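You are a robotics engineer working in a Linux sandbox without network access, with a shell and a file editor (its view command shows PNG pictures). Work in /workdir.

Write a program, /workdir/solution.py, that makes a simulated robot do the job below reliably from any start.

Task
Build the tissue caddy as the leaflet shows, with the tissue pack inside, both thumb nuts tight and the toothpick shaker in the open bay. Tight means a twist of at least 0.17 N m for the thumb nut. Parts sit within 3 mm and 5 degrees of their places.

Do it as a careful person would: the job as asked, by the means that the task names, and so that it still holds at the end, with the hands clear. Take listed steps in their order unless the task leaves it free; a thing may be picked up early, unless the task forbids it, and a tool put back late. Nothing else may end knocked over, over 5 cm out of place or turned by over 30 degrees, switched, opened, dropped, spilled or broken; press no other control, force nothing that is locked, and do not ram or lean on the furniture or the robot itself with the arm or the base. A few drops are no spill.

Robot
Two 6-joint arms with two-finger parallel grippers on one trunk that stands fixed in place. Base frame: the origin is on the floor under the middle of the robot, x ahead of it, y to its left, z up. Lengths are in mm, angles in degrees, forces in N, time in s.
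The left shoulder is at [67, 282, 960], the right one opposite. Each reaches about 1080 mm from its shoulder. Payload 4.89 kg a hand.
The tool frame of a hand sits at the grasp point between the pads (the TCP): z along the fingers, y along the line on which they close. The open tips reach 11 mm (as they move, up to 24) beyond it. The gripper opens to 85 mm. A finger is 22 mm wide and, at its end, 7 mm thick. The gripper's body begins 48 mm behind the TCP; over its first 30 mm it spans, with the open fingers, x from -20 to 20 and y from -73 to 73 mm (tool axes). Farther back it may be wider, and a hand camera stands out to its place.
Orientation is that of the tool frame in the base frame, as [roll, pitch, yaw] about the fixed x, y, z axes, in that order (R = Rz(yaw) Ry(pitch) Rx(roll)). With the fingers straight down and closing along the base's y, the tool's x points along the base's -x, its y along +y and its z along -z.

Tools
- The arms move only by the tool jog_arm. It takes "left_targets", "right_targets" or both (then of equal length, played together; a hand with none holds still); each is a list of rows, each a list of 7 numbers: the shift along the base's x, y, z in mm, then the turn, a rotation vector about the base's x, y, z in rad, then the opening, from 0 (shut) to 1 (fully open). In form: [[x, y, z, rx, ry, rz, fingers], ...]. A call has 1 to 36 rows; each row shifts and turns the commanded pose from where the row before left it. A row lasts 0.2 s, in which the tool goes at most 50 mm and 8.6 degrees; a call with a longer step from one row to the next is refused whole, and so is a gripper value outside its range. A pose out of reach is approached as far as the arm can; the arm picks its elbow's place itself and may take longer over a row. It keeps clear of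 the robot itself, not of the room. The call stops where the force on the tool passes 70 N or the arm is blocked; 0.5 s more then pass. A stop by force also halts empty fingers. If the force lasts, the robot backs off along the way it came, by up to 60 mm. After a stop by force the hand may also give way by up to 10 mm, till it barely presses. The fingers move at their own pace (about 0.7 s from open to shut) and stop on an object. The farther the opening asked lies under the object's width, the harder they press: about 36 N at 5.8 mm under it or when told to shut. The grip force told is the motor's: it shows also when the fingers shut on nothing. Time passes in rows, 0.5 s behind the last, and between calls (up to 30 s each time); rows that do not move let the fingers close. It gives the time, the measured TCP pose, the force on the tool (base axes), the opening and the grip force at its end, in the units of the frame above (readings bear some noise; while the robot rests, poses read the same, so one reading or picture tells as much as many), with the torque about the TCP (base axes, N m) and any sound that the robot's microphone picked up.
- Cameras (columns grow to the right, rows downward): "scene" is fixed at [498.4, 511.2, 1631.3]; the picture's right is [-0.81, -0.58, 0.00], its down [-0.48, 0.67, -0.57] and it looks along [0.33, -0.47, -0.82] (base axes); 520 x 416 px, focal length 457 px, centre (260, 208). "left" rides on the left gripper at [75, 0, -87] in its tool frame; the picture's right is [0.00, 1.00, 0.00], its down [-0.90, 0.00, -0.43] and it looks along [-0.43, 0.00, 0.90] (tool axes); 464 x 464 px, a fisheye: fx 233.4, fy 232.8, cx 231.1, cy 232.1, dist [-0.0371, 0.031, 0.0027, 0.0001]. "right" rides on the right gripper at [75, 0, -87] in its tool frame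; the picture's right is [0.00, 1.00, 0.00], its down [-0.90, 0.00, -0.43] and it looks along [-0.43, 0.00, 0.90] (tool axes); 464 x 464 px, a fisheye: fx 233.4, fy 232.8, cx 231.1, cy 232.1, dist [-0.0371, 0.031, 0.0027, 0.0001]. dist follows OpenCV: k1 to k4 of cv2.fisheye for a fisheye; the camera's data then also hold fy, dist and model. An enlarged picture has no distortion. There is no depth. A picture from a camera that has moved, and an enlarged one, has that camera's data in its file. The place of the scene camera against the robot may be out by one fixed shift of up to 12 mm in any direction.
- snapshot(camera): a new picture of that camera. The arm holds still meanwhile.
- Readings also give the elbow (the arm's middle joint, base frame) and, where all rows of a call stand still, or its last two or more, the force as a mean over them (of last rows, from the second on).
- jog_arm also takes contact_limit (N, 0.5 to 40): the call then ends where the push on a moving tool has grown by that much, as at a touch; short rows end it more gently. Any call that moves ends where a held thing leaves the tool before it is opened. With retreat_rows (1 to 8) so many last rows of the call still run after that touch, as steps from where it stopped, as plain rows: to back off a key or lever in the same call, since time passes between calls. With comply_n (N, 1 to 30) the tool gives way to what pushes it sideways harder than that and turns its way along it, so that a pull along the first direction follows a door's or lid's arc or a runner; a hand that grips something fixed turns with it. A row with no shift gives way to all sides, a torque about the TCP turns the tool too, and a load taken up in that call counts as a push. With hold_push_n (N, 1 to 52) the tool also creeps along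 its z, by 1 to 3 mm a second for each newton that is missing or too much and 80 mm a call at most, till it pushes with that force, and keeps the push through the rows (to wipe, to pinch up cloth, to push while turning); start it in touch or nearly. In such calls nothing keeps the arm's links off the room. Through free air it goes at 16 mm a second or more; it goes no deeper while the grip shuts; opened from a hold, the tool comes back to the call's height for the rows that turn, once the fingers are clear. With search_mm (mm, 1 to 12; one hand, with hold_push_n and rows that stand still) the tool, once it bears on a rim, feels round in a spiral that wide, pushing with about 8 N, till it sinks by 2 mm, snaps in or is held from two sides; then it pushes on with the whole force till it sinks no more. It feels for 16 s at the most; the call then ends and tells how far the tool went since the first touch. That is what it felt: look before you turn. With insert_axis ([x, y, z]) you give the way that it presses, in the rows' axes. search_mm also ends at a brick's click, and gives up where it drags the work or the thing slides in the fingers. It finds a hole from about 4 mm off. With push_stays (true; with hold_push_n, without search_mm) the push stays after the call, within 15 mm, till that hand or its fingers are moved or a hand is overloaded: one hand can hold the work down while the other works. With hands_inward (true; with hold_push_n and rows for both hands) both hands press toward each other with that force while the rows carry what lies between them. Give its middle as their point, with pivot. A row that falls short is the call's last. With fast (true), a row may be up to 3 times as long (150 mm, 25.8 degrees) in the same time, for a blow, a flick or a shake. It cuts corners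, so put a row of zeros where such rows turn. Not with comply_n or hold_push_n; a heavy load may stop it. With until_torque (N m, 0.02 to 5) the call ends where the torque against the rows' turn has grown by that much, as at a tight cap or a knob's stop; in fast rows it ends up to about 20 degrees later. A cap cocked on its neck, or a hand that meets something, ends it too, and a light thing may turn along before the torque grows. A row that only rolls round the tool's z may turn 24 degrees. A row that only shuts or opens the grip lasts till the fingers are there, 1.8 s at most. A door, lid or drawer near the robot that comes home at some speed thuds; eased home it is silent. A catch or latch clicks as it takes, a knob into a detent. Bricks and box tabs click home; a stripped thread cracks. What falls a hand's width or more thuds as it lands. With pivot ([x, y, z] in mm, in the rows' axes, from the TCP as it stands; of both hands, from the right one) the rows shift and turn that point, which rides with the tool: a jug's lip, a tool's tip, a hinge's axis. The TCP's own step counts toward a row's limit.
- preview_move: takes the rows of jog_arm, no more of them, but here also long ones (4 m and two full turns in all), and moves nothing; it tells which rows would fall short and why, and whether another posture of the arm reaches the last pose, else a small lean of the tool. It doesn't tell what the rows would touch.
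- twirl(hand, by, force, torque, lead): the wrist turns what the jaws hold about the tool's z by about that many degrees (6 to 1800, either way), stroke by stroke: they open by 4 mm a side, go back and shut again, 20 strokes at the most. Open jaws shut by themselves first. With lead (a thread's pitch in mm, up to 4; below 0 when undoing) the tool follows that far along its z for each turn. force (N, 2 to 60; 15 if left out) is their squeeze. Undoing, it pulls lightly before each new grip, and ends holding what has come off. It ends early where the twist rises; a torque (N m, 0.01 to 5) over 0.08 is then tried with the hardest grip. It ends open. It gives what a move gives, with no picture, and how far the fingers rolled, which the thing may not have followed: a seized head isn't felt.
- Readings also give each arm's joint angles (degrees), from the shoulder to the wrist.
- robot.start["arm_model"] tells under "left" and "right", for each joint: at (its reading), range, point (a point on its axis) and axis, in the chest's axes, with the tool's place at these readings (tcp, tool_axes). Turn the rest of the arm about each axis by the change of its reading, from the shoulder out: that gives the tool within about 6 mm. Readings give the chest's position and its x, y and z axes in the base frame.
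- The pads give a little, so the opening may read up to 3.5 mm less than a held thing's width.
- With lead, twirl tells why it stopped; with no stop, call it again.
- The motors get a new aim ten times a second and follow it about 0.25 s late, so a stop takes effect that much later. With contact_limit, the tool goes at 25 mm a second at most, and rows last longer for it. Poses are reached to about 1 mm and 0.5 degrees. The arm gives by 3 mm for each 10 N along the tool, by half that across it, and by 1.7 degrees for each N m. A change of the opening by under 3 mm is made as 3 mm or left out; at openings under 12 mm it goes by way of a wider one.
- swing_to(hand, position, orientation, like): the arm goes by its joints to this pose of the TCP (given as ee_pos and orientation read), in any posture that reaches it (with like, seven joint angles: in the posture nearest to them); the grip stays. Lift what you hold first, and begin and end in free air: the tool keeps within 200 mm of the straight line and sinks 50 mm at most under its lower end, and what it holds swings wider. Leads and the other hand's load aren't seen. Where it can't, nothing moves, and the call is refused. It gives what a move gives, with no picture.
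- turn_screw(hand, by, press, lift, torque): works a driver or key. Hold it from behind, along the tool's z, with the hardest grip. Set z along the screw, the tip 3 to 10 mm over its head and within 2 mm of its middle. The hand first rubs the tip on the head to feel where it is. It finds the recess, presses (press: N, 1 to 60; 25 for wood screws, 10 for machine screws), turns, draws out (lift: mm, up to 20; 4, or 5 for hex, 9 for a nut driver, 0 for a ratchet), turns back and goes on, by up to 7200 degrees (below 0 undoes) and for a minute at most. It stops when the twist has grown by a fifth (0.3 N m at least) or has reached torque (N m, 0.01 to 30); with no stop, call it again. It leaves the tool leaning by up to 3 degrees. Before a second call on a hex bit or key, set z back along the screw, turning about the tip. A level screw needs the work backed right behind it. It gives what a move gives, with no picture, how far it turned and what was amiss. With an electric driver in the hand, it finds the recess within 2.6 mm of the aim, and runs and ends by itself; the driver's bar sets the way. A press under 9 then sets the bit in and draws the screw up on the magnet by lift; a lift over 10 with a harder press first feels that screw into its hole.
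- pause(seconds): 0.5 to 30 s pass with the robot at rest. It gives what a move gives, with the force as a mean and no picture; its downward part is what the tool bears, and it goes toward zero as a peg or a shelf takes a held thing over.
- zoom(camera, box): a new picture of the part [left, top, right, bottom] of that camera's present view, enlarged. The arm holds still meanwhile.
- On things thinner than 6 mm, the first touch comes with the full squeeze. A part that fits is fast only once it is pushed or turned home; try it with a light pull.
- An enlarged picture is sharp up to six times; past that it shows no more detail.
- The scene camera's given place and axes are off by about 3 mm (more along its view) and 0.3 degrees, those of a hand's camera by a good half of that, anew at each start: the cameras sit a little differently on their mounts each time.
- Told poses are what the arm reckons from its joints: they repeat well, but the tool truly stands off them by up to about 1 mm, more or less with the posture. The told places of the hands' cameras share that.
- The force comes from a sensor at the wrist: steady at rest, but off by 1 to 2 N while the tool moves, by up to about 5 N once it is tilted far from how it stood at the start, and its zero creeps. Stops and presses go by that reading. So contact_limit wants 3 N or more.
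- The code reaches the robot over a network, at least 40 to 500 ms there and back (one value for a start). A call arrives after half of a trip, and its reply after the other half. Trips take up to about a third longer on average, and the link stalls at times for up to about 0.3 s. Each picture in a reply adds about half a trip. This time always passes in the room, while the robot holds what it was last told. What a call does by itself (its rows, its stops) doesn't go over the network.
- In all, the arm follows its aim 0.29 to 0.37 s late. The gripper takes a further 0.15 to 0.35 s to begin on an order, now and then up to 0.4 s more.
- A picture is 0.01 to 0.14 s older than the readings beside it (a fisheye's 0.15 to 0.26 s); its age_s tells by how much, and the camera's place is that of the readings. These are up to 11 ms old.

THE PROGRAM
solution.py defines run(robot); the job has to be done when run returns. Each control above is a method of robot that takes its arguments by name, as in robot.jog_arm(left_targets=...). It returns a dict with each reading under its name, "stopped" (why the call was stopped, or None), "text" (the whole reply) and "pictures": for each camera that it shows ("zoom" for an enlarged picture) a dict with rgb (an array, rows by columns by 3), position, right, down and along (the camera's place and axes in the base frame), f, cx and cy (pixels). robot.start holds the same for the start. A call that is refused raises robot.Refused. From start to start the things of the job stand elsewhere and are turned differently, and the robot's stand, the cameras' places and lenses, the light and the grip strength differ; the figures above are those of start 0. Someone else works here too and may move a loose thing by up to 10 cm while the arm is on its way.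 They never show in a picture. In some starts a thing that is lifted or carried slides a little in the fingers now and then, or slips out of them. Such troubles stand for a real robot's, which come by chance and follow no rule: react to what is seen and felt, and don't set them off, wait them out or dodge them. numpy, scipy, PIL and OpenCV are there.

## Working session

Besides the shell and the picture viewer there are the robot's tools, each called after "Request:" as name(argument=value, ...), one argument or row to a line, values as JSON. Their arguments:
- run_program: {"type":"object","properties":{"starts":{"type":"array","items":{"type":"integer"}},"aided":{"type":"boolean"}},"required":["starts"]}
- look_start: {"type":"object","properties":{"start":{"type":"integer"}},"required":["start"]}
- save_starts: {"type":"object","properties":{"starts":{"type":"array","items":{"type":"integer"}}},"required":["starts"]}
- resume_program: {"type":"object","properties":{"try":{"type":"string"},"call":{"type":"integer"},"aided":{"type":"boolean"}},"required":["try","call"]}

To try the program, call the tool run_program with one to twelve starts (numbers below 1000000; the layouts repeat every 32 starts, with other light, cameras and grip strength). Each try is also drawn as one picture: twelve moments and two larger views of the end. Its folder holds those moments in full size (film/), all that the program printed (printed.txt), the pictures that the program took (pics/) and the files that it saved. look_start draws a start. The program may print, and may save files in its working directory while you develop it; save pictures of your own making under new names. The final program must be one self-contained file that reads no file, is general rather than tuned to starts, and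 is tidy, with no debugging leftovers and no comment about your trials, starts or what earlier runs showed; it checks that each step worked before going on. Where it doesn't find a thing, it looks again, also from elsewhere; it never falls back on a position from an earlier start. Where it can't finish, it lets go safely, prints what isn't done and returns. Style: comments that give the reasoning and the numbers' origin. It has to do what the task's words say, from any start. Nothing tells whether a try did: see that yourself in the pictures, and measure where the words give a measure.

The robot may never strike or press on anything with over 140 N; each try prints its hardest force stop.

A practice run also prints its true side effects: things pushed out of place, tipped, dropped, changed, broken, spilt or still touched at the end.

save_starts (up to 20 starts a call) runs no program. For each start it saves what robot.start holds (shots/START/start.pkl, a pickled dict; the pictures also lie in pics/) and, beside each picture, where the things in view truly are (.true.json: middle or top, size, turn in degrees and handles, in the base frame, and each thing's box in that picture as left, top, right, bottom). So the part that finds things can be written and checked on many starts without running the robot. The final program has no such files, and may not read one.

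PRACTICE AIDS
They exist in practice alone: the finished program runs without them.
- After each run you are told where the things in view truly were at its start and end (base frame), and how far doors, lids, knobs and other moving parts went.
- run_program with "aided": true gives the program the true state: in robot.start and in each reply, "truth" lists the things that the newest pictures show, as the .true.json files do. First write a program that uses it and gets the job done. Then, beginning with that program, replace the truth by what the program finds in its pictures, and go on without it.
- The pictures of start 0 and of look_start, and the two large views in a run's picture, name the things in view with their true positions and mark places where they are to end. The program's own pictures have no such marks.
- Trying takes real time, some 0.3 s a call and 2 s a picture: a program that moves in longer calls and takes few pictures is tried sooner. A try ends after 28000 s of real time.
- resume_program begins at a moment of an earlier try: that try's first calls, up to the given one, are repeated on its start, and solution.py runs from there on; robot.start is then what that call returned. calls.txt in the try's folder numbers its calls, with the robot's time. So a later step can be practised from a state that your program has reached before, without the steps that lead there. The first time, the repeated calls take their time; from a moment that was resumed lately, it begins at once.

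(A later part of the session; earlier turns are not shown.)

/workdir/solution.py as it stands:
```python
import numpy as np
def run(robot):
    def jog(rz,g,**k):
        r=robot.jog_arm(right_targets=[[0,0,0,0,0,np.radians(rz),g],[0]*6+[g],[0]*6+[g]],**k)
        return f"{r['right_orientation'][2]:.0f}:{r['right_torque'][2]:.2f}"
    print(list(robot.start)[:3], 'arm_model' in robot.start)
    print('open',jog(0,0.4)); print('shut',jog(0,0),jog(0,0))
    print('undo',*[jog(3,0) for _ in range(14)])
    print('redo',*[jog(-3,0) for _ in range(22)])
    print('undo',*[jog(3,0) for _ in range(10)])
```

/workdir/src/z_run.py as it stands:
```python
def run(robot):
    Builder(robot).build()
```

```bash
cd /workdir && cat mk.sh && wc -l src/*.py dev/*.py
```

```text
#!/bin/sh
# mk.sh [dev|final] [replacement for z_run.py]
cd /workdir
if [ "$1" = final ]; then cat src/[a-z]_*.py > solution.py; else cat src/[a-y]_*.py ${2:-src/z_run.py} dev/trace.py > solution.py; fi
python3 -c "import solution"
  181 src/a_geometry.py
   69 src/b_parts.py
  286 src/c_vision.py
  193 src/d_arm.py
  213 src/e_bench.py
  241 src/f_handling.py
  140 src/g_build.py
    2 src/z_run.py
   14 dev/dbg.py
   16 dev/e1.py
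   22 dev/e2.py
   11 dev/e3.py
   12 dev/e4.py
    6 dev/e5.py
   67 dev/geo1.py
   22 dev/lab.py
   39 dev/off.py
   16 dev/pics.py
   17 dev/plan.py
   11 dev/surv.py
   69 dev/trace.py
   51 dev/xlib.py
 1698 total
```

```bash
cd /workdir && cat src/a_geometry.py src/b_parts.py
```

```text
"""Builds the tissue caddy that the leaflet shows."""
import functools
import math

import cv2
import numpy as np
from scipy.ndimage import gaussian_filter, gaussian_filter1d, map_coordinates
from scipy.optimize import least_squares
from scipy.sparse import csr_matrix
from scipy.sparse.csgraph import dijkstra
from scipy.spatial import ConvexHull
from scipy.spatial.transform import Rotation

# --------------------------------------------------------------------------------------------
# Poses are 4 x 4 matrices; lengths are in mm and angles in degrees.
# --------------------------------------------------------------------------------------------

X, Y, Z = np.eye(3)
inv = np.linalg.inv


class Trouble(Exception):
    """A step didn't work; the text says which."""


def unit(v):
    return v / np.maximum(np.linalg.norm(v, axis=-1, keepdims=True), 1e-12)


def dots(a, b):
    return (a * b).sum(-1)


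def wrap(angle):
    return (angle + 180) % 360 - 180


def shift(x=0.0, y=0.0, z=0.0):
    pose = np.eye(4)
    pose[:3, 3] = x, y, z
    return pose


def turn(vector):
    """The turn about a vector, by its length."""
    pose = np.eye(4)
    pose[:3, :3] = cv2.Rodrigues(np.radians(np.asarray(vector, float)))[0]
    return pose


def place(x, y, z, yaw=0.0):
    return shift(x, y, z) @ turn(Z * yaw)


def nudge(step):
    """The pose of six numbers: a shift and a turn vector."""
    return shift(*step[:3]) @ turn(step[3:])


def steps_of(pose):
    """The six numbers of a pose, as nudge takes them."""
    return np.r_[pose[:3, 3], Rotation.from_matrix(pose[:3, :3]).as_rotvec(degrees=True)]


def carry(pose, points):
    return np.asarray(points, float) @ pose[:3, :3].T + pose[:3, 3]


def yaw_of(pose):
    return math.degrees(math.atan2(pose[1, 0], pose[0, 0]))


def heading(yaw):
    return turn(Z * yaw)[:3, 0]


def angle_between(a, b):
    return math.degrees(math.acos(np.clip(unit(a) @ unit(b), -1, 1)))


def distance(a, b):
    return float(np.linalg.norm(a[:3, 3] - b[:3, 3]))


DOWN = turn(Y * 180)  # fingers straight down, closing along y, the camera on the -x side


def hand_pose(position, yaw=0.0, lean=(0.0, 0.0, 0.0)):
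    """Fingers down, turned by yaw and then leaned by a level turn vector."""
    return shift(*position) @ turn(lean) @ turn(Z * yaw) @ DOWN


def yaw_and_lean(pose):
    """Undoes hand_pose."""
    axis = np.cross(-Z, pose[:3, 2])
    lean = unit(axis) * angle_between(-Z, pose[:3, 2])
    return yaw_of(turn(-lean) @ pose @ DOWN), lean


class Piece:
    """A convex solid: the hull of some corners, swollen by a rounding radius."""

    def __init__(self, corners, colour=None, radius=0.0):
        self.corners, self.colour, self.radius = np.asarray(corners, float), colour, radius
        self.hull = ConvexHull(self.corners)
        self.planes = np.unique(self.hull.equations.round(5), axis=0) - [0, 0, 0, radius]

    def edge_samples(self, pitch):
        """Points on the edges, each with the edge's direction and its two faces' normals."""
        normals, samples = self.hull.equations[:, :3], []
        for face, others in enumerate(self.hull.neighbors):
            for k, other in enumerate(others):
                if other > face and normals[face] @ normals[other] < 0.9999:
                    a, b = self.corners[np.delete(self.hull.simplices[face], k)]
                    count = max(1, round(np.linalg.norm(b - a) / pitch))
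                    samples += [(a + (b - a) * (i + 0.5) / count, unit(b - a),
                                 normals[face], normals[other]) for i in range(count)]
        return np.array(samples)

    def entry(self, origin, rays):
        """At which multiple of each ray the solid begins; inf for rays that miss it."""
        slope = rays @ self.planes[:, :3].T
        slope[np.abs(slope) < 1e-9] = 1e-9
        at = -(self.planes[:, :3] @ origin + self.planes[:, 3]) / slope
        first = np.where(slope < 0, at, -np.inf).max(-1)
        last = np.where(slope > 0, at, np.inf).min(-1)
        return np.where((first < last) & (last > 0), first, np.inf)

    def gap(self, points):
        """A lower bound on the points' distances from the solid; below 0 inside it."""
        return (points @ self.planes[:, :3].T + self.planes[:, 3]).max(-1)


def block(xs, ys, zs, colour=None, radius=0.0):
    spans = [(min(span) + radius, max(span) - radius) for span in (xs, ys, zs)]
    return Piece([(x, y, z) for x in spans[0] for y in spans[1] for z in spans[2]], colour, radius)


def lathe(profile, colour=None, at=(0.0, 0.0), sides=24):
    """A round solid about an upright axis, from (radius, height) pairs."""
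    angles = np.arange(sides) * 2 * np.pi / sides
    return Piece([(at[0] + r * math.cos(a), at[1] + r * math.sin(a), z)
                  for r, z in profile for a in angles], colour)


class Shape:
    """A thing made of convex pieces, with samples on the edges of those that have a colour."""

    def __init__(self, pieces, pitch=4.0):
        self.pieces = pieces
        self.corners = np.concatenate([piece.corners for piece in pieces])
        self.skin = np.concatenate([self.corners] + [piece.edge_samples(9)[:, 0] for piece in pieces])
        self.middle = (self.corners.min(0) + self.corners.max(0)) / 2
        self.size = np.linalg.norm(np.ptp(self.corners, axis=0))
        sampled = {k: piece.edge_samples(pitch) for k, piece in enumerate(pieces) if piece.colour}
        if sampled:
            self.colour = pieces[min(sampled)].colour
            self.edges = np.concatenate(list(sampled.values()))
            self.owners = np.concatenate([[k] * len(edges) for k, edges in sampled.items()])
            self.radii = np.array([pieces[k].radius for k in self.owners])

    def entries(self, pose, origin, rays):
        origin, rays = carry(inv(pose), origin), rays @ pose[:3, :3]
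        return np.array([piece.entry(origin, rays) for piece in self.pieces])

    def gap(self, pose, points):
        points = carry(inv(pose), points)
        return np.min([piece.gap(points) for piece in self.pieces], axis=0)


def clearance(shape, pose, others, enough=30.0):
    """The least gap between a shape and the others, given as (shape, pose); enough at the most."""
    points, least = carry(pose, shape.skin), enough
    low, high = points.min(0) - enough, points.max(0) + enough
    for other, at in others:
        theirs = carry(at, other.skin)
        if (theirs.max(0) > low).all() and (theirs.min(0) < high).all():
            least = min(least, other.gap(at, points).min(), shape.gap(pose, theirs).min())
    return least


# --------------------------------------------------------------------------------------------
# The kit and the gripper, as measured in close pictures and by touch. Each shape has its origin
# in the middle of its underside and x along its length.
# --------------------------------------------------------------------------------------------

TABLE = 740.0
FLOOR, RIM, STUD_TIP = 16.0, 78.0, 95.0  # the frame's base, posts and studs end at these heights
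POST_XS, POST_Y = (-105.0, 45.0, 105.0), 40.0
STUDS = ((-105.0, -40.0), (45.0, 40.0))
PANEL_HEIGHT, PANEL_LENGTHS = 61.5, {"cross": 71.0, "long": 141.0, "short": 51.0}
PANEL_SEATS = {"cross": [place(x, 0, FLOOR, 90) for x in POST_XS],
               "long": [place(-30, y, FLOOR) for y in (-POST_Y, POST_Y)],
               "short": [place(75, y, FLOOR) for y in (-POST_Y, POST_Y)]}
PACK_SEAT, LID_SEAT, SHAKER_SEAT = shift(-30, 0, FLOOR), shift(-30, 0, RIM), shift(75, 0, FLOOR)
RACK_FLOOR, RACK_PITCH = 8.0, 32.0
LID_THICKNESS, LID_REST = 8.0, 12.0
PACK_HEIGHT, NUT_HEIGHT, SHAKER_HEIGHT = 50.0, 15.0, 86.0

FRAME = Shape(
    [block((-119, 119), (-54, 54), (0, FLOOR), "walnut", 1.5)]
    + [block((x - 8, x + 8), (y - 8, y + 8), (FLOOR - 1, RIM), "walnut", 0.6)
       for x in POST_XS for y in (-POST_Y, POST_Y)]
    + [lathe([(3, RIM), (3, STUD_TIP - 2), (2.2, STUD_TIP)], None, at, 8) for at in STUDS])
PANELS = {kind: Shape([block((-length / 2, length / 2), (-2.5, 2.5), (0, PANEL_HEIGHT), "pine", 0.6)], 2.5)
          for kind, length in PANEL_LENGTHS.items()}
RACK_SLOTS = [shift(0, RACK_PITCH * k, RACK_FLOOR) for k in range(-3, 4)]
RACK = Shape([block((-45, 45), (-112, 112), (0, RACK_FLOOR), "black"),
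              block((-20, 20), (-112, 112), (0, 26), "black")])
# Whichever panel stands in a slot, it hides at least as much of the rack as a short one does.
FULL_RACK = Shape(RACK.pieces + [Piece(carry(slot, PANELS["short"].corners)) for slot in RACK_SLOTS])
LID = Shape([block((-83, 83), (14, 50), (0, LID_THICKNESS), "walnut"),
             block((-83, 83), (-50, -14), (0, LID_THICKNESS), "walnut"),
             block((-83, -46), (-50, 50), (0, LID_THICKNESS), "walnut"),
             block((46, 83), (-50, 50), (0, LID_THICKNESS), "walnut")])
PACK = Shape([block((-61, 61), (-28, 28), (0, PACK_HEIGHT), "blue", 4.0)])
NUT = Shape([lathe([(10.5, 3), (11.5, 4), (11.5, 14), (10.3, NUT_HEIGHT)], "brass"),
             lathe([(7, 0), (7, 4)], "brass", sides=12)], 6.0)
SHAKER = Shape([lathe([(19, 0), (19, 70)], "green"),
                lathe([(20, 68), (20, 83), (17, SHAKER_HEIGHT)])], 3.0)
LID_STAND = Shape([block((side * 42, side * 65), (-29, 29), (0, LID_REST)) for side in (-1, 1)])
STUD = Shape([lathe([(3, 0), (3, 7), (2.2, 9)], "brass", sides=16)], 1.5)  # the part above the lid
# An A3 sheet that leans back by 26 degrees, from the middle of its foot, with the room behind it.
LEAFLET = Shape([Piece([(x, y, z) for y in (-215, 215) for x, z in ((-8, 0), (122, 270), (200, 0))])])

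CAMERA_ON_HAND = shift(75, 0, -87) @ turn(Y * -25.5) @ turn(Z * 90)  # right, down, along


def tip_reach(width):
    """How far the fingertips lie beyond the TCP: 11 mm open and 24 mm shut, on an arc between."""
    return 24.2 - 13.2 * (max(width - 8, 0) / 77) ** 2


def gripper(width, camera=True):
    """The hand in its tool frame, a little oversize."""
    return gripper_shape(round(width), camera)


@functools.cache
def gripper_shape(width, camera):
    tip, half = tip_reach(width), width / 2
    pieces = [block((-38, 38), (-45, 45), (-300, -60)), block((-20, 20), (-40, 40), (-60, -48))]
    for side in (-1, 1):  # a pad, and the links behind it
        pieces.append(block((-11, 11), (side * half, side * (half + 7.5)), (tip - 38, tip)))
        pieces.append(Piece([(sx * x, side * y, z) for sx in (-1, 1) for x, y, z in (
            (9, half + 7, tip - 16), (9, half + 13, tip - 20), (14, half + 20, tip - 42),
            (20, half + 3, tip - 44), (14, half + 33, tip - 58), (14, 70, -78), (20, 5, -78))]))
    return Shape(pieces + [block((38, 100), (-24, 24), (-135, -78))] * camera)
```

```bash
cd /workdir && cat src/c_vision.py
```

```text
# --------------------------------------------------------------------------------------------
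# Seeing: colours, and outlines of known shapes
# --------------------------------------------------------------------------------------------

# Each colour's first and last hue (the angle of log red/green against log green/blue, with the
# table as white) and its least strength. The limits lie midway between the measured colours.
HUES = {"walnut": (22, 53, 0.22), "pine": (53, 70, 0.17), "brass": (68, 105, 0.45),
        "green": (112, 168, 0.12), "blue": (195, 250, 0.06)}


def ramp(value, start, end):
    return np.clip((value - start) / (end - start), 0, 1)


def log_colour(rgb):
    return np.log(rgb.astype(np.float32) + 4)


class Picture:
    """An undistorted picture with its camera's pose and the solids that may hide things in it."""

    def __init__(self, data, white, mount=np.eye(4), blockers=()):
        self.rgb, self.f = data["rgb"], data["f"]
        self.centre = np.array([data["cx"], data["cy"]]) - 0.5  # told from the pixels' corner
        self.size = np.array(self.rgb.shape[1::-1])
        self.told = shift(*data["position"])
        axes = np.column_stack([data["right"], data["down"], data["along"]])
        self.told[:3, :3] = Rotation.from_matrix(axes).as_matrix()
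        self.pose = self.told @ mount
        self.blockers = list(blockers)
        # Dividing by the table's colour takes out the camera's cast and the light's strength.
        self.logs = log_colour(cv2.GaussianBlur(self.rgb.astype(np.float32), (0, 0), 0.7)) - white
        self.masks = {}

    @property
    def eye(self):
        return self.pose[:3, 3]

    def pixels(self, points):
        local = (points - self.eye) @ self.pose[:3, :3]
        return self.centre + self.f * local[..., :2] / np.maximum(local[..., 2:], 1.0)

    def rays(self, pixels):
        flat = (np.asarray(pixels, float) - self.centre) / self.f
        return np.concatenate([flat, np.ones_like(flat[..., :1])], -1) @ self.pose[:3, :3].T

    def on_level(self, pixels, height):
        rays = self.rays(pixels)
        return self.eye + rays * (height - self.eye[2]) / rays[..., 2:]

    def holds(self, pixels, margin=1):
        return ((pixels >= margin) & (pixels <= self.size - 1 - margin)).all(-1)

    def mask(self, colour):
        """How well each pixel fits a part's colour, from 0 to 1."""
        if colour not in self.masks:
            red, green, blue = np.moveaxis(self.logs, -1, 0)
            strength = np.hypot(red - green, green - blue)
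            if colour == "black":
                fit = ramp(green, -0.8, -1.2) * ramp(strength, 0.36, 0.24)
            else:
                first, last, weakest = HUES[colour]
                hue = np.degrees(np.arctan2(green - blue, red - green)) % 360
                if colour == "blue":  # shadows are faintly blue too, but they aren't bright
                    weakest = weakest + 0.12 * ramp(green, -0.05, -0.3)
                fit = ramp(hue, first - 3, first + 3) * ramp(hue, last + 3, last - 3)
                fit *= ramp(strength, 0.7 * weakest, 1.3 * weakest) * ramp(green, -2.6, -2.2)
            self.masks[colour] = fit.astype(np.float32)
        return self.masks[colour]

    def read(self, image, pixels):
        return map_coordinates(image, [pixels[..., 1], pixels[..., 0]], order=1, mode="nearest")

    def hidden(self, points, others=()):
        """Which points lie behind a hand or one of the other things, given as (shape, pose)."""
        rays, hit = points - self.eye, np.zeros(points.shape[:-1], bool)
        for shape, pose in self.blockers + list(others):
            hit |= shape.entries(pose, self.eye, rays).min(0) < 1
        return hit

    def outline(self, shape, pose, others, width):
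        """The shape's outline where it is in clear view for width pixels on both sides.

        Gives the points (in the shape's frame), their pixels and their outward normals."""
        eye = carry(inv(pose), self.eye)
        points, along, face_a, face_b = np.moveaxis(shape.edges, 1, 0)
        rays = points - eye
        keep = (dots(rays, face_a) < 0) != (dots(rays, face_b) < 0)
        out = unit(np.cross(rays[keep], along[keep]))
        out *= np.sign(dots(out, (face_a + face_b)[keep]))[:, None]
        points = points[keep] + out * shape.radii[keep, None]
        pixel = np.linalg.norm(points - eye, axis=1, keepdims=True) / self.f
        world, world_out = carry(pose, points), out @ pose[:3, :3].T * pixel
        pixels = self.pixels(world)
        tangent = unit(self.pixels(carry(pose, points + along[keep] * 0.1)) - pixels)
        normals = tangent[:, ::-1] * [1, -1]
        normals *= np.sign(dots(normals, self.pixels(world + world_out) - pixels))[:, None]
        good = self.holds(pixels, width + 2) & ((world - self.eye) @ self.pose[:3, 2] > 20)
        for step in (-width, 1, width):
            beside = world + world_out * step
            good &= ~self.hidden(beside, others)
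            if step > 0:
                entries = shape.entries(pose, self.eye, beside - self.eye)
                entries[shape.owners[keep], np.arange(len(beside))] = np.inf  # no piece hides itself
                good &= np.isinf(entries).all(0)
        return points[good], pixels[good], normals[good]

    def match_edges(self, shape, pose, others, width):
        """Finds the true edge within width pixels of each outline point.

        Gives the points that have one, the edge's pixels and normals, and the number tried."""
        points, pixels, normals = self.outline(shape, pose, others, min(width, 5))
        if not len(points):
            return points, pixels, normals, 0
        offsets = np.arange(-width - 3, width + 3.1, 0.5)
        lines = pixels[:, None] + offsets[:, None] * normals[:, None]
        sideways = normals[:, None, ::-1] * [1, -1]
        # The colour mask tells which edge is the part's own: its colour inside, none outside.
        fit = sum(self.read(self.mask(shape.colour), lines + k * sideways) for k in (-1, 0, 1)) / 3
        drop = np.zeros_like(fit)
        drop[:, 6:-6] = (fit[:, :-12] + fit[:, 2:-10] - fit[:, 10:-2] - fit[:, 12:]) / 2
        # The plain picture's steepest step there tells where it is to a fraction of a pixel.
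        slope = np.linalg.norm([
            gaussian_filter1d(sum(self.read(plane, lines + k * sideways) for k in (-1, 0, 1)), 1.6, order=1)
            for plane in np.moveaxis(self.rgb.astype(np.float32), -1, 0)], axis=0)
        peaks = (slope >= np.roll(slope, 1, 1)) & (slope >= np.roll(slope, -1, 1)) & (drop > 0.45)
        merit = peaks * drop * np.sqrt(slope) * (1 - 0.5 * np.abs(offsets) / width)
        rows, best = np.arange(len(points)), merit.argmax(1).clip(1, len(offsets) - 2)
        before, top, after = (slope[rows, best + k] for k in (-1, 0, 1))
        found = offsets[best] + 0.25 * (before - after) / np.minimum(before - 2 * top + after, -1e-6)
        good = merit[rows, best] > 0
        return points[good], (pixels + found[:, None] * normals)[good], normals[good], len(points)


ON_TABLE = np.array([30, 30, 0.7, 0.1, 0.1, 30])  # how loose each of a pose's six numbers is


class Fit:
    """A shape to be fitted: a guess of its pose and how loose that is, along and about some axes.

    Once fitted it has a pose, and the count and share of its outline points on true edges."""

    def __init__(self, shape, guess, loose=ON_TABLE, axes=None):
        self.shape, self.pose, self.loose = shape, guess, np.asarray(loose, float)
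        self.axes = shift(*guess[:3, 3]) if axes is None else axes
        self.local = inv(self.axes) @ guess
        self.count, self.share = 0, 0.0

    def posed(self, step):
        return self.axes @ nudge(step) @ self.local


def fit_outlines(fits, pictures, others=(), widths=(14, 7, 3, 2), shaky=(), shake=(1,) * 6):
    """Moves shapes till their outlines lie on the pictures' edges, searching ever more narrowly.

    The pictures in shaky share an error in their camera's pose, as loose as shake. It is fitted
    along with the shapes and returned."""
    loose = np.concatenate([fit.loose for fit in fits] + [shake])
    steps, cameras = np.zeros(len(loose)), {picture: picture.pose for picture in shaky}
    for width in widths:
        matches = [[picture.match_edges(fit.shape, fit.pose, list(others) + [
            (other.shape, other.pose) for other in fits if other is not fit], width)
            for picture in pictures] for fit in fits]

        def misses(steps):
            correction, found = nudge(steps[-6:]), []
            for picture in shaky:
                picture.pose = cameras[picture] @ correction
            for fit, step, matched in zip(fits, steps.reshape(-1, 6), matches):
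                fit.pose = fit.posed(step)
                found.append(np.concatenate([dots(picture.pixels(carry(fit.pose, points)) - pixels, normals)
                                             for picture, (points, pixels, normals, _) in zip(pictures, matched)]))
            return found

        def weighed(steps):
            # Far misses are other things' edges and count little. Neighbouring points share
            # their errors, so the guess is weighed as if a point were good to one pixel only.
            scale, miss = 0.2 + width / 6, np.concatenate(misses(steps))
            return np.r_[np.sign(miss) * scale * np.sqrt(np.log1p((miss / scale) ** 2)), steps / loose]

        steps = least_squares(weighed, steps, x_scale=np.minimum(loose, 1), max_nfev=20).x
        for fit, miss, matched in zip(fits, misses(steps), matches):
            fit.count = int((np.abs(miss) < 1.3).sum())
            fit.share = fit.count / max(sum(match[3] for match in matched), 1)
    return nudge(steps[-6:])


def table_grid(xs, ys, level, cell):
    return np.stack(np.meshgrid(np.arange(*xs, cell), np.arange(*ys, cell), [level], indexing="ij"), -1)[:, :, 0]


def candidates(shape, rest, yaws, picture, others, area):
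    """Where a picture shows something of a shape's colour and silhouette: (score, pose) pairs.

    rest is the shape's pose when it rests at x = y = 0; area gives the spans of x and y to search."""
    corners = carry(rest, np.concatenate([piece.corners for piece in shape.pieces if piece.colour]))
    size, level = np.linalg.norm(np.ptp(corners, axis=0)), corners[:, 2].min() + 0.3 * np.ptp(corners[:, 2])
    cell = max(2.0, size / 55)
    grid = table_grid(*area, level, cell)
    pixels = picture.pixels(grid)
    flat = (picture.read(picture.mask(shape.colour), pixels) * picture.holds(pixels)).astype(np.float32)
    spots = flat > 0.1
    flat[spots] *= ~picture.hidden(grid[spots], others)
    _, _, boxes, middles = cv2.connectedComponentsWithStats((flat > 0.5).astype(np.uint8))
    half, found = int(size / cell), []
    padded = cv2.copyMakeBorder(flat, *[half] * 4, cv2.BORDER_CONSTANT)
    for (left, top, width, height, cells), middle in zip(boxes[1:], middles[1:]):
        if cells * cell ** 2 < 0.015 * size ** 2:
            continue
        # Perspective leans a silhouette, so it is drawn for the place of this very patch.
        here = grid[round(middle[1]), round(middle[0]), :2]
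        window = padded[top:top + height + 2 * half, left:left + width + 2 * half]
        scored = []
        for yaw in yaws:
            kernel = np.zeros((2 * half + 1,) * 2, np.uint8)
            for piece in sorted(shape.pieces, key=lambda piece: not piece.colour):
                seen = picture.on_level(picture.pixels(carry(place(*here, 0, yaw) @ rest, piece.corners)), level)
                polygon = cv2.convexHull(np.int32(((seen[:, :2] - here)[:, ::-1] / cell + half) * 8))
                cv2.fillConvexPoly(kernel, polygon, 1 if piece.colour else 2, shift=3)
            inside, around = kernel == 1, (cv2.dilate(kernel, np.ones((7, 7))) > 0) & (kernel == 0)
            weights = (inside / max(inside.sum(), 1) - around / around.sum()).astype(np.float32)
            _, score, _, (column, row) = cv2.minMaxLoc(cv2.matchTemplate(window, weights, cv2.TM_CCORR))
            scored.append((score, place(*grid[top + row, left + column, :2], 0, yaw) @ rest))
        # The best of each half turn goes on: a frame looks much the same from either end.
        for part in (scored[:30], scored[30:]):
            found += sorted(part, key=lambda pair: -pair[0])[:1]
    return found


def locate(shape, rests, yaws, pictures, others, area):
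    """Every place where the pictures show the shape, as Fits, the most convincing first."""
    guesses = [guess for rest in rests for picture in pictures
               for guess in candidates(shape, rest, yaws, picture, others, area) if guess[0] > 0.25]
    fits = []
    for score, guess in sorted(guesses, key=lambda pair: -pair[0])[:6]:
        fit = Fit(shape, guess)
        fit_outlines([fit], pictures, others, (8, 4, 2))
        fit.score = score
        if fit.share > 0.4 and fit.count >= 10:
            fits.append(fit)
    return sorted(fits, key=lambda fit: -fit.share - fit.score)


def table_white(data):
    """The table's colour in a picture from above: most of the work area is bare."""
    picture = Picture(data, 0.0)
    pixels = picture.pixels(table_grid((680, 960), (-450, 450), TABLE, 8))
    pixels = pixels[picture.holds(pixels)].astype(int)
    return np.median(picture.logs[pixels[:, 1], pixels[:, 0]], axis=0)


def table_edge(pictures):
    """The x at which the dark floor gives way to the bright table."""
    grid = table_grid((520, 720), (-400, 400), TABLE, 2)
    rises = []
    for picture in pictures:
        pixels = picture.pixels(grid)
        rise = gaussian_filter1d(picture.read(picture.logs[..., 1], pixels), 1.5, axis=0, order=1)
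        rises.append(np.clip(rise, 0, 0.05) * picture.holds(pixels))
    return float(grid[sum(rises).sum(1).argmax(), 0, 0])


def find_leaflet(pictures, others):
    """The leaflet's pose, or None: it shows as a wide patch that is warmer than the table."""
    cell, half = 4.0, 62
    grid = table_grid((920, 1240), (-640, 640), TABLE, cell)
    votes = np.zeros(grid.shape[:2], np.float32)
    for picture in pictures:
        pixels = picture.pixels(grid)
        warmth = picture.read(gaussian_filter(picture.logs[..., 0] - picture.logs[..., 2], 1), pixels)
        # The paper is 0.11 warmer; in shadow the table is colder and in full light a little warmer.
        votes += (2 * ramp(warmth, 0.04, 0.09) - 1) * (picture.holds(pixels) & ~picture.hidden(grid, others))
    votes = cv2.copyMakeBorder(votes.clip(-1, 1), half, half, 0, 0, cv2.BORDER_CONSTANT)
    around = table_grid((-half, half + 1), (-half, half + 1), 0, 1) * cell
    best, pose = 0.9, None
    for yaw in np.arange(-24, 24.1, 1.5):
        back, along, _ = np.moveaxis(carry(place(0, 0, 0, -yaw), around), -1, 0)
        sheet = (back > 0) & (back < 50) & (np.abs(along) < 210)
        bare = (back > -24) & (back < 50) & (np.abs(along) < 235) & ~sheet
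        scores = cv2.matchTemplate(votes, np.float32(sheet / sheet.sum() - bare / bare.sum()), cv2.TM_CCORR)
        _, score, _, (column, row) = cv2.minMaxLoc(scores)
        if score > best:
            best, pose = score, place(*grid[row, column + half], yaw)
    return pose
```

```bash
cd /workdir && cat src/d_arm.py src/e_bench.py
```

```text
# --------------------------------------------------------------------------------------------
# An arm with its gripper and camera
# --------------------------------------------------------------------------------------------

class Arm:
    ROW_SHIFT, ROW_TURN, ROWS = 48.0, 8.4, 36  # just inside what jog_arm takes
    WRIST_RANGE = 168.0  # the last joint ends at 175 degrees

    def __init__(self, link, name):
        self.link, self.name = link, name
        self.side = 1 if name == "left" else -1
        self.opening = self.width
        self.mount, self.white = np.eye(4), None
        # The arm's lengths, from its model: the shoulder, elbow and first wrist axes are parallel.
        model = link.state["arm_model"][name]
        points, across = np.array(model["point"]), np.array(model["axis"][1])
        flat = points - np.outer(points @ across, across)
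        self.base = points[0] + link.state["chest position"]
        self.offset = (points[6] - points[0]) @ across
        self.span = np.linalg.norm(flat[3] - flat[1]) + np.linalg.norm(flat[4] - flat[3])
        self.wrist = np.linalg.norm(np.cross(flat[6] - flat[4], model["axis"][6]))
        self.hand = (np.array(model["tcp"]) - points[5]) @ np.array(model["tool_axes"])[:, 2]

    @property
    def pose(self):
        pose = shift(*self.link.state[self.name + "_ee_pos"])
        angles = self.link.state[self.name + "_orientation"]
        pose[:3, :3] = Rotation.from_euler("xyz", angles, degrees=True).as_matrix()
        return pose

    @property
    def width(self):
        return self.link.state[self.name + "_gripper_width"]

    @property
    def force(self):
        return np.array(self.link.state[self.name + "_contact_force"])

    @property
    def torque(self):
        return np.array(self.link.state[self.name + "_torque"])

    def posture(self, pose):
        """For a tool pose: the reach to spare, the last joint's angle and the arm's bearing."""
        centre = pose[:3, 3] - self.hand * pose[:3, 2] - self.base
        radius = max(math.hypot(*centre[:2]), abs(self.offset) + 1)
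        bearing = math.degrees(math.atan2(centre[1], centre[0]) - math.asin(self.offset / radius))
        across = heading(bearing + 90)
        link = unit(np.cross(pose[:3, 2], across))
        spare = self.span - np.linalg.norm(centre - self.wrist * link - self.offset * across)
        roll = math.degrees(math.atan2(link @ pose[:3, 1], -link @ pose[:3, 0]))
        return spare, roll, bearing

    def reaches(self, pose, spare=8.0):
        reach, roll, _ = self.posture(pose)
        return reach >= spare and abs(roll) <= self.WRIST_RANGE

    def upright_reach(self, height):
        """How far from its base's axis the hand gets with the fingers straight down."""
        return 900 + self.posture(hand_pose((self.base[0] + 900, self.base[1], height)))[0]

    def outward(self, point):
        return unit((np.asarray(point) - self.base) * [1, 1, 0])

    def drawn_in(self, pose, spare=8.0):
        """The pose, drawn toward the shoulder as far as it takes to be in reach."""
        for _ in range(8):
            lack = spare - self.posture(pose)[0]
            if lack < 0.2:
                break
            pose = shift(*(-lack * self.outward(pose[:3, 3]))) @ pose
        return pose

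    def between(self, start, end, speed, turn_speed, eased=True):
        """Poses for the rows of a straight move that turns the way the wrist allows."""
        ends = []
        for pose in (start, end):
            yaw, lean = yaw_and_lean(pose)
            _, roll, bearing = self.posture(pose)
            ends.append(np.r_[pose[:3, 3], bearing - roll + wrap(yaw - bearing + roll), lean])
        change = ends[1] - ends[0]
        count = max(1, math.ceil(np.linalg.norm(change[:3]) / speed),
                    math.ceil((abs(change[3]) + np.linalg.norm(change[4:])) / turn_speed))
        shares = np.arange(1, count + 1) / count
        if eased and count > 2:  # half-length first and last rows keep a held thing from being jerked
            shares = np.r_[(np.arange(count) + 0.5) / count, 1]
        rows = [ends[0] + change * share for share in shares]
        return [self.drawn_in(hand_pose(row[:3], row[3], row[4:]), 2.0) for row in rows]

    def move(self, *goals, speed=42.0, rest=0, **options):
        """Goes through the goals in straight lines, at speed mm a row; gives why it stopped."""
        poses = [self.pose]
        for k, goal in enumerate(goals):
            poses += poses[-1:] * (k > 0)  # the arm lags, and would cut the corner without a halt
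            poses += self.between(poses[-1], goal, speed, self.ROW_TURN * 0.95)
        return self.follow(poses, rest, **options)

    def glide(self, goals, speed=10.0):
        """Goes slowly through goals that lie along one smooth way."""
        poses = [self.pose]
        for goal in goals:
            poses += self.between(poses[-1], goal, speed, speed / 3, eased=False)
        return self.follow(poses, 1)

    def follow(self, poses, rest, **options):
        rows = []
        for before, after in zip(poses, poses[1:]):
            step = np.r_[after[:3, 3] - before[:3, 3], steps_of(after @ inv(before))[3:]]
            parts = math.ceil(max(np.linalg.norm(step[:3]) / self.ROW_SHIFT,
                                  np.linalg.norm(step[3:]) / self.ROW_TURN, 1))
            rows += [np.r_[step[:3], np.radians(step[3:])] / parts] * parts
        return self.jog(rows + [np.zeros(6)] * rest, **options)

    def jog(self, rows, **options):
        rows = [[*map(float, row), min(1.0, max(0.0, self.opening / 85))] for row in rows]
        for first in range(0, len(rows), self.ROWS):
            reply = self.link.call("jog_arm", **{self.name + "_targets": rows[first:first + self.ROWS]}, **options)
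            if reply["stopped"]:
                return reply["stopped"]
        return None

    def settle(self, goal, limits, tip):
        """Brings a point of the tool to where the goal has it, closer than a plain move does.

        The arm takes no step under 1 mm or 0.5 degrees along any of the tool's axes, so a small
        error can't be corrected directly. A short trip out and back leaves a new small error on
        that axis alone, and such trips are made till all six are within their limits."""
        trips = np.zeros(6)
        for _ in range(16):
            error = steps_of(shift(*-tip) @ inv(goal) @ self.pose @ shift(*tip))
            wrong = np.abs(error) > limits
            if not wrong.any():
                return
            trips += wrong
            out = wrong * np.array([4.0, 4.0, -4.0, 2.5, 2.5, 2.5])
            back = -out - wrong * error / np.maximum(trips, 1) ** 0.7  # averages the scatter out
            axes = self.pose[:3, :3]
            rows = [np.r_[axes @ step[:3], axes @ np.radians(step[3:])] for step in (out, 0 * out, back)]
            self.expect(self.jog(rows + [np.zeros(6)]))

    def expect(self, stopped):
        if stopped:
            raise Trouble(f"the {self.name} arm was stopped: {stopped}")

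    def solid(self):
        return gripper(self.width), self.pose

    def set_opening(self, opening):
        self.opening = opening
        self.jog([np.zeros(6)] * 2)
        return self.width

    def photograph(self, points, others=(), margin=8):
        """An enlarged picture from the hand's camera that takes in the points."""
        local = carry(inv(self.pose @ CAMERA_ON_HAND), points)
        lens = self.link.state["lenses"][self.name]
        angles = np.arctan2(np.linalg.norm(local[:, :2], axis=1), local[:, 2])
        pixels = unit(local[:, :2]) * angles[:, None] * lens["f"] + [lens["cx"], lens["cy"]]
        # Beyond 0.8 rad from the axis an undistorted picture is stretched too much to be of use.
        low, high = (np.clip(edge, 45, 419) for edge in (pixels.min(0) - margin, pixels.max(0) + margin))
        half = max(39.0, *(high - low) / 2)  # no sharper past six times
        middle = np.clip((low + high) / 2, 45 + half, 419 - half)
        box = [int(round(value)) for value in (*(middle - half), *(middle + half))]
        data = self.link.call("zoom", camera=self.name, box=box)["pictures"]["zoom"]
        hand = (gripper(self.width, camera=False), self.pose)
        if self.white is None:
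            self.white = table_white(data)
        return Picture(data, self.white, self.mount, [hand, *others])


def view_pose(target, azimuth, elevation, span):
    """The tool pose that puts the camera span mm from a target, on the given side and steepness.

    The target lies 15 degrees off the tool's z, where the fingers don't hide it."""
    eye = target + span * (math.cos(math.radians(elevation)) * heading(azimuth)
                           + math.sin(math.radians(elevation)) * Z)
    pose = hand_pose((0, 0, 0), azimuth + 180, heading(azimuth + 90) * (75 - elevation))
    return shift(*(eye - carry(pose, CAMERA_ON_HAND[:3, 3]))) @ pose


class Link:
    """The robot, with its latest readings."""

    def __init__(self, robot):
        self.robot, self.state = robot, dict(robot.start)
        self.state["lenses"] = robot.start["pictures"]

    def call(self, name, **arguments):
        reply = getattr(self.robot, name)(**arguments)
        self.state.update(reply)
        return reply


# --------------------------------------------------------------------------------------------
# The things on the table, and keeping track of them
# --------------------------------------------------------------------------------------------

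class Thing:
    """A thing and where it is: on the table, or fixed to a carrier (a hand or another thing)."""

    def __init__(self, name, shape, yaws=(0,), rest=0.0, grips=(), width=0.0, opening=0.0, squeeze=0.0):
        self.name, self.shape, self.yaws, self.rest = name, shape, yaws, rest
        self.grips, self.width, self.opening, self.squeeze = grips, width, opening, squeeze
        self.carrier, self.local = None, None

    @property
    def pose(self):
        return self.local if self.carrier is None else self.carrier.pose @ self.local

    def put_at(self, pose, carrier=None):
        self.carrier, self.local = carrier, pose if carrier is None else inv(carrier.pose) @ pose

    def resting(self):
        """Its pose without the small errors in height and tilt that a picture leaves."""
        return place(*self.pose[:2, 3], TABLE + self.rest, yaw_of(self.pose))

    def points(self):
        return carry(self.pose, self.shape.corners)


HALF_TURN, FULL_TURN = range(0, 180, 6), range(0, 360, 6)


def both_ways(point, yaw=0):
    """Grips as (where the fingertips end, yaw), with the camera on either side."""
    return [(point, yaw), (point, yaw + 180)]


def all_ways(height):
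    return [((0, 0, height), yaw) for yaw in range(0, 360, 15)]


def new_panel(kind):
    # Neighbours in the rack stand 27 mm apart, which leaves room for jaws opened to 19 mm.
    panel = Thing(f"{kind} panel", PANELS[kind], HALF_TURN, 0, both_ways((0, 0, PANEL_HEIGHT - 20)), 5, 19, 0)
    panel.kind = kind
    return panel


class Bench:
    """The two arms and what they know of the table."""

    def __init__(self, robot):
        self.link = Link(robot)
        self.arms = [Arm(self.link, "left"), Arm(self.link, "right")]
        posts = [((x, y, RIM - 26), yaw) for x in POST_XS for y in (-POST_Y, POST_Y) for yaw in range(0, 360, 90)]
        self.frame = Thing("frame", FRAME, FULL_TURN, 0, posts, 16, 36, 0)
        self.rack = Thing("rack", FULL_RACK, range(-90, 90, 6))
        # The lid is wider than the jaws open: one finger goes into its slot.
        strips = both_ways((0, 32, -3)) + both_ways((0, -32, -3))
        self.lid = Thing("lid", LID, HALF_TURN, LID_REST, strips, 36, 52, 0)
        self.pack = Thing("tissue pack", PACK, HALF_TURN, 0, both_ways((0, 0, 22)), 56, 74, 50)
        self.shaker = Thing("shaker", SHAKER, (0,), 0, all_ways(SHAKER_HEIGHT - 14), 40, 56, 36)
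        self.nuts = [Thing("thumb nut", NUT, (0,), 0, all_ways(3.5), 23, 38, 0) for _ in STUDS]
        self.leaflet, self.stand = Thing("leaflet", LEAFLET), Thing("lid's stand", LID_STAND)
        self.panels, self.edge = [], None

    def things(self):
        return [self.frame, self.rack, self.lid, self.pack, self.shaker, *self.nuts,
                *self.panels, self.leaflet, self.stand]

    def solids(self, *skipped):
        return [(thing.shape, thing.pose) for thing in self.things()
                if thing.local is not None and thing not in skipped]

    def other(self, arm):
        return self.arms[arm is self.arms[0]]

    def nearer_arm(self, thing):
        return max(self.arms, key=lambda arm: arm.side * thing.pose[1, 3])

    def load(self, arm):
        return next((thing for thing in self.things() if thing.carrier is arm), None)

    def photograph(self, arm, points, margin=8):
        return arm.photograph(points, [self.other(arm).solid()], margin)

    def travel(self, arm, goal, rest=1):
        """Goes to a pose by way of a height at which hand and load clear every thing."""
        start, load = arm.pose, self.load(arm)
        below = gripper(arm.width).corners
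        if load:
            below = np.r_[below, carry(load.local, load.shape.corners)]
        hang = max(-(below @ pose[2, :3]).min() for pose in (start, goal))
        height = TABLE + FLOOR + SHAKER_HEIGHT + 12 + hang  # nothing is taller than the shaker in its bay
        vias = [shift(z=height - pose[2, 3]) @ pose for pose in (start, goal) if pose[2, 3] < height - 1]
        arm.expect(arm.move(*vias, goal, rest=rest))

    def park(self, arm):
        """Out of the other arm's way, short of the table."""
        goal = hand_pose((540, arm.side * 340, 1000))
        if distance(arm.pose, goal) > 5:
            self.travel(arm, goal, rest=0)

    def overview(self, round):
        """A picture of the table from each hand; later rounds look from other places."""
        x, y, lean = ((755, 210, 7), (690, 110, 18), (800, 330, 5), (800, 110, 0))[round % 4]
        pictures = []
        for arm in self.arms:
            self.park(self.other(arm))
            arm.opening = 85
            self.travel(arm, arm.drawn_in(hand_pose((x, arm.side * y, 1110), 0, -Y * lean)))
            pictures.append(self.photograph(arm, [(x, arm.side * y, TABLE) for x in (570, 1060) for y in (-90, 510)]))
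        return pictures

    def search(self, thing, pictures, area=None):
        """Looks for a thing in pictures, away from where the others are known to be."""
        others = self.solids(thing, *[t for t in self.things() if t.carrier is thing], self.stand)
        area = area or ((self.edge + 4, 1120), (-570, 570))
        for fit in locate(thing.shape, [shift(z=TABLE + thing.rest)], thing.yaws, pictures, others, area):
            if clearance(thing.shape, fit.pose, others) > -6:
                thing.put_at(fit.pose)
                return True
        return False

    def survey(self):
        """Finds the table's edge and every thing on it."""
        for round in range(4):
            pictures = self.overview(round)
            self.edge = self.edge or table_edge(pictures)
            for thing in (self.frame, self.lid, self.rack, self.leaflet, self.pack, self.shaker, *self.nuts):
                if thing is self.leaflet:  # its drawings of the small parts must not be taken for them
                    thing.put_at(find_leaflet(pictures, self.solids(thing)))
                elif thing.local is None:
                    self.search(thing, pictures)
            if self.lid.local is not None:
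                self.stand.put_at(self.lid.pose @ shift(z=-LID_REST))
            missing = [thing.name for thing in self.things() if thing.local is None and thing is not self.leaflet]
            if not missing:
                return
        raise Trouble("not found: " + ", ".join(missing))

    def read_rack(self):
        """Tells the panels in the rack apart by how far their pine reaches from the middle."""
        arm = self.nearer_arm(self.rack)
        self.park(self.other(arm))
        for attempt in range(3):
            middle, pictures = carry(self.rack.pose, (0, 0, 40)), []
            for side in (-1, 1):
                target = middle + side * (55 - 20 * attempt) * self.rack.pose[:3, 1]
                azimuth = 180 + (yaw_of(self.rack.pose) + 90) % 180 - 90
                self.travel(arm, arm.drawn_in(view_pose(target, azimuth, 72, 270)))
                pictures.append(self.photograph(arm, carry(self.rack.pose, FULL_RACK.corners * [1.7, 1, 1])))
            fit = Fit(FULL_RACK, self.rack.resting())
            fit_outlines([fit], pictures)
            if fit.share < 0.35:
                self.search(self.rack, pictures)
                continue
            self.rack.put_at(fit.pose)

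            def pine(slot, xs):  # pine in every view of a point means that a panel fills it
                points = carry(fit.pose @ slot, [(s * x, 0, z) for s in (-1, 1) for x in xs for z in (35, 45, 55)])
                return np.mean(np.min([p.read(p.mask("pine"), p.pixels(points)) for p in pictures], axis=0))

            # The kit has two long, three cross and two short panels.
            slots = sorted(RACK_SLOTS, key=lambda slot: pine(slot, (45, 55, 65)))
            slots = sorted(slots[:5], key=lambda slot: pine(slot, (29, 31, 33))) + slots[5:]
            self.panels = [new_panel(kind) for kind in ["short"] * 2 + ["cross"] * 3 + ["long"] * 2]
            for panel, slot in zip(self.panels, slots):
                panel.put_at(fit.pose @ slot, self.rack)
            self.rack.shape = RACK
            return
        raise Trouble("the panels in the rack can't be made out")

    def calibrate(self, arm):
        """Finds the camera's true seat on the hand from three views of the frame."""
        self.park(self.other(arm))
        for _ in range(3):
            middle, pictures = carry(self.frame.pose, (0, 0, 30)), []
            bearing = arm.posture(hand_pose(middle))[2]
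            for side, span in ((-90, 210), (0, 210), (0, 380), (90, 210)):
                self.travel(arm, arm.drawn_in(view_pose(middle, bearing + 180 + side, 70, span)), rest=2)
                pictures.append(self.photograph(arm, self.frame.points()))
            fit = Fit(FRAME, self.frame.resting(), (30, 30, 0.3, 0.1, 0.1, 30))
            # The told seat is out by about 2 mm and 0.2 degrees.
            mount = fit_outlines([fit], pictures, self.solids(self.frame), shaky=pictures, shake=(2, 2, 3, 0.2, 0.2, 0.2))
            if fit.share > 0.7:
                arm.mount = arm.mount @ mount
                self.frame.put_at(fit.pose)
                return
            self.find_again(self.frame, arm)
        raise Trouble("the frame can't be measured")

    def find_again(self, thing, arm):
        """Looks for a thing that isn't where it was: nearby first, then all over the table."""
        x, y = thing.pose[:2, 3]
        reach = 130 + thing.shape.size / 2
        picture = self.photograph(arm, [(x + i, y + j, TABLE) for i in (-reach, reach) for j in (-reach, reach)])
        if self.search(thing, [picture]):
            return
        for round in range(4):
            if self.search(thing, self.overview(round)):
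                return
        raise Trouble(f"the {thing.name} is lost")

    def look_at(self, thing, arm, loose=ON_TABLE):
        """Fits a thing to a close picture; gives False if it isn't there."""
        picture = self.photograph(arm, thing.points(), margin=14)
        fit = Fit(thing.shape, thing.pose if thing.carrier else thing.resting(), loose)
        fit_outlines([fit], [picture], self.solids(thing), (24, 12, 5, 2))
        if fit.share < 0.45 or fit.count < 10:
            return False
        thing.put_at(fit.pose, thing.carrier)
        return True
```

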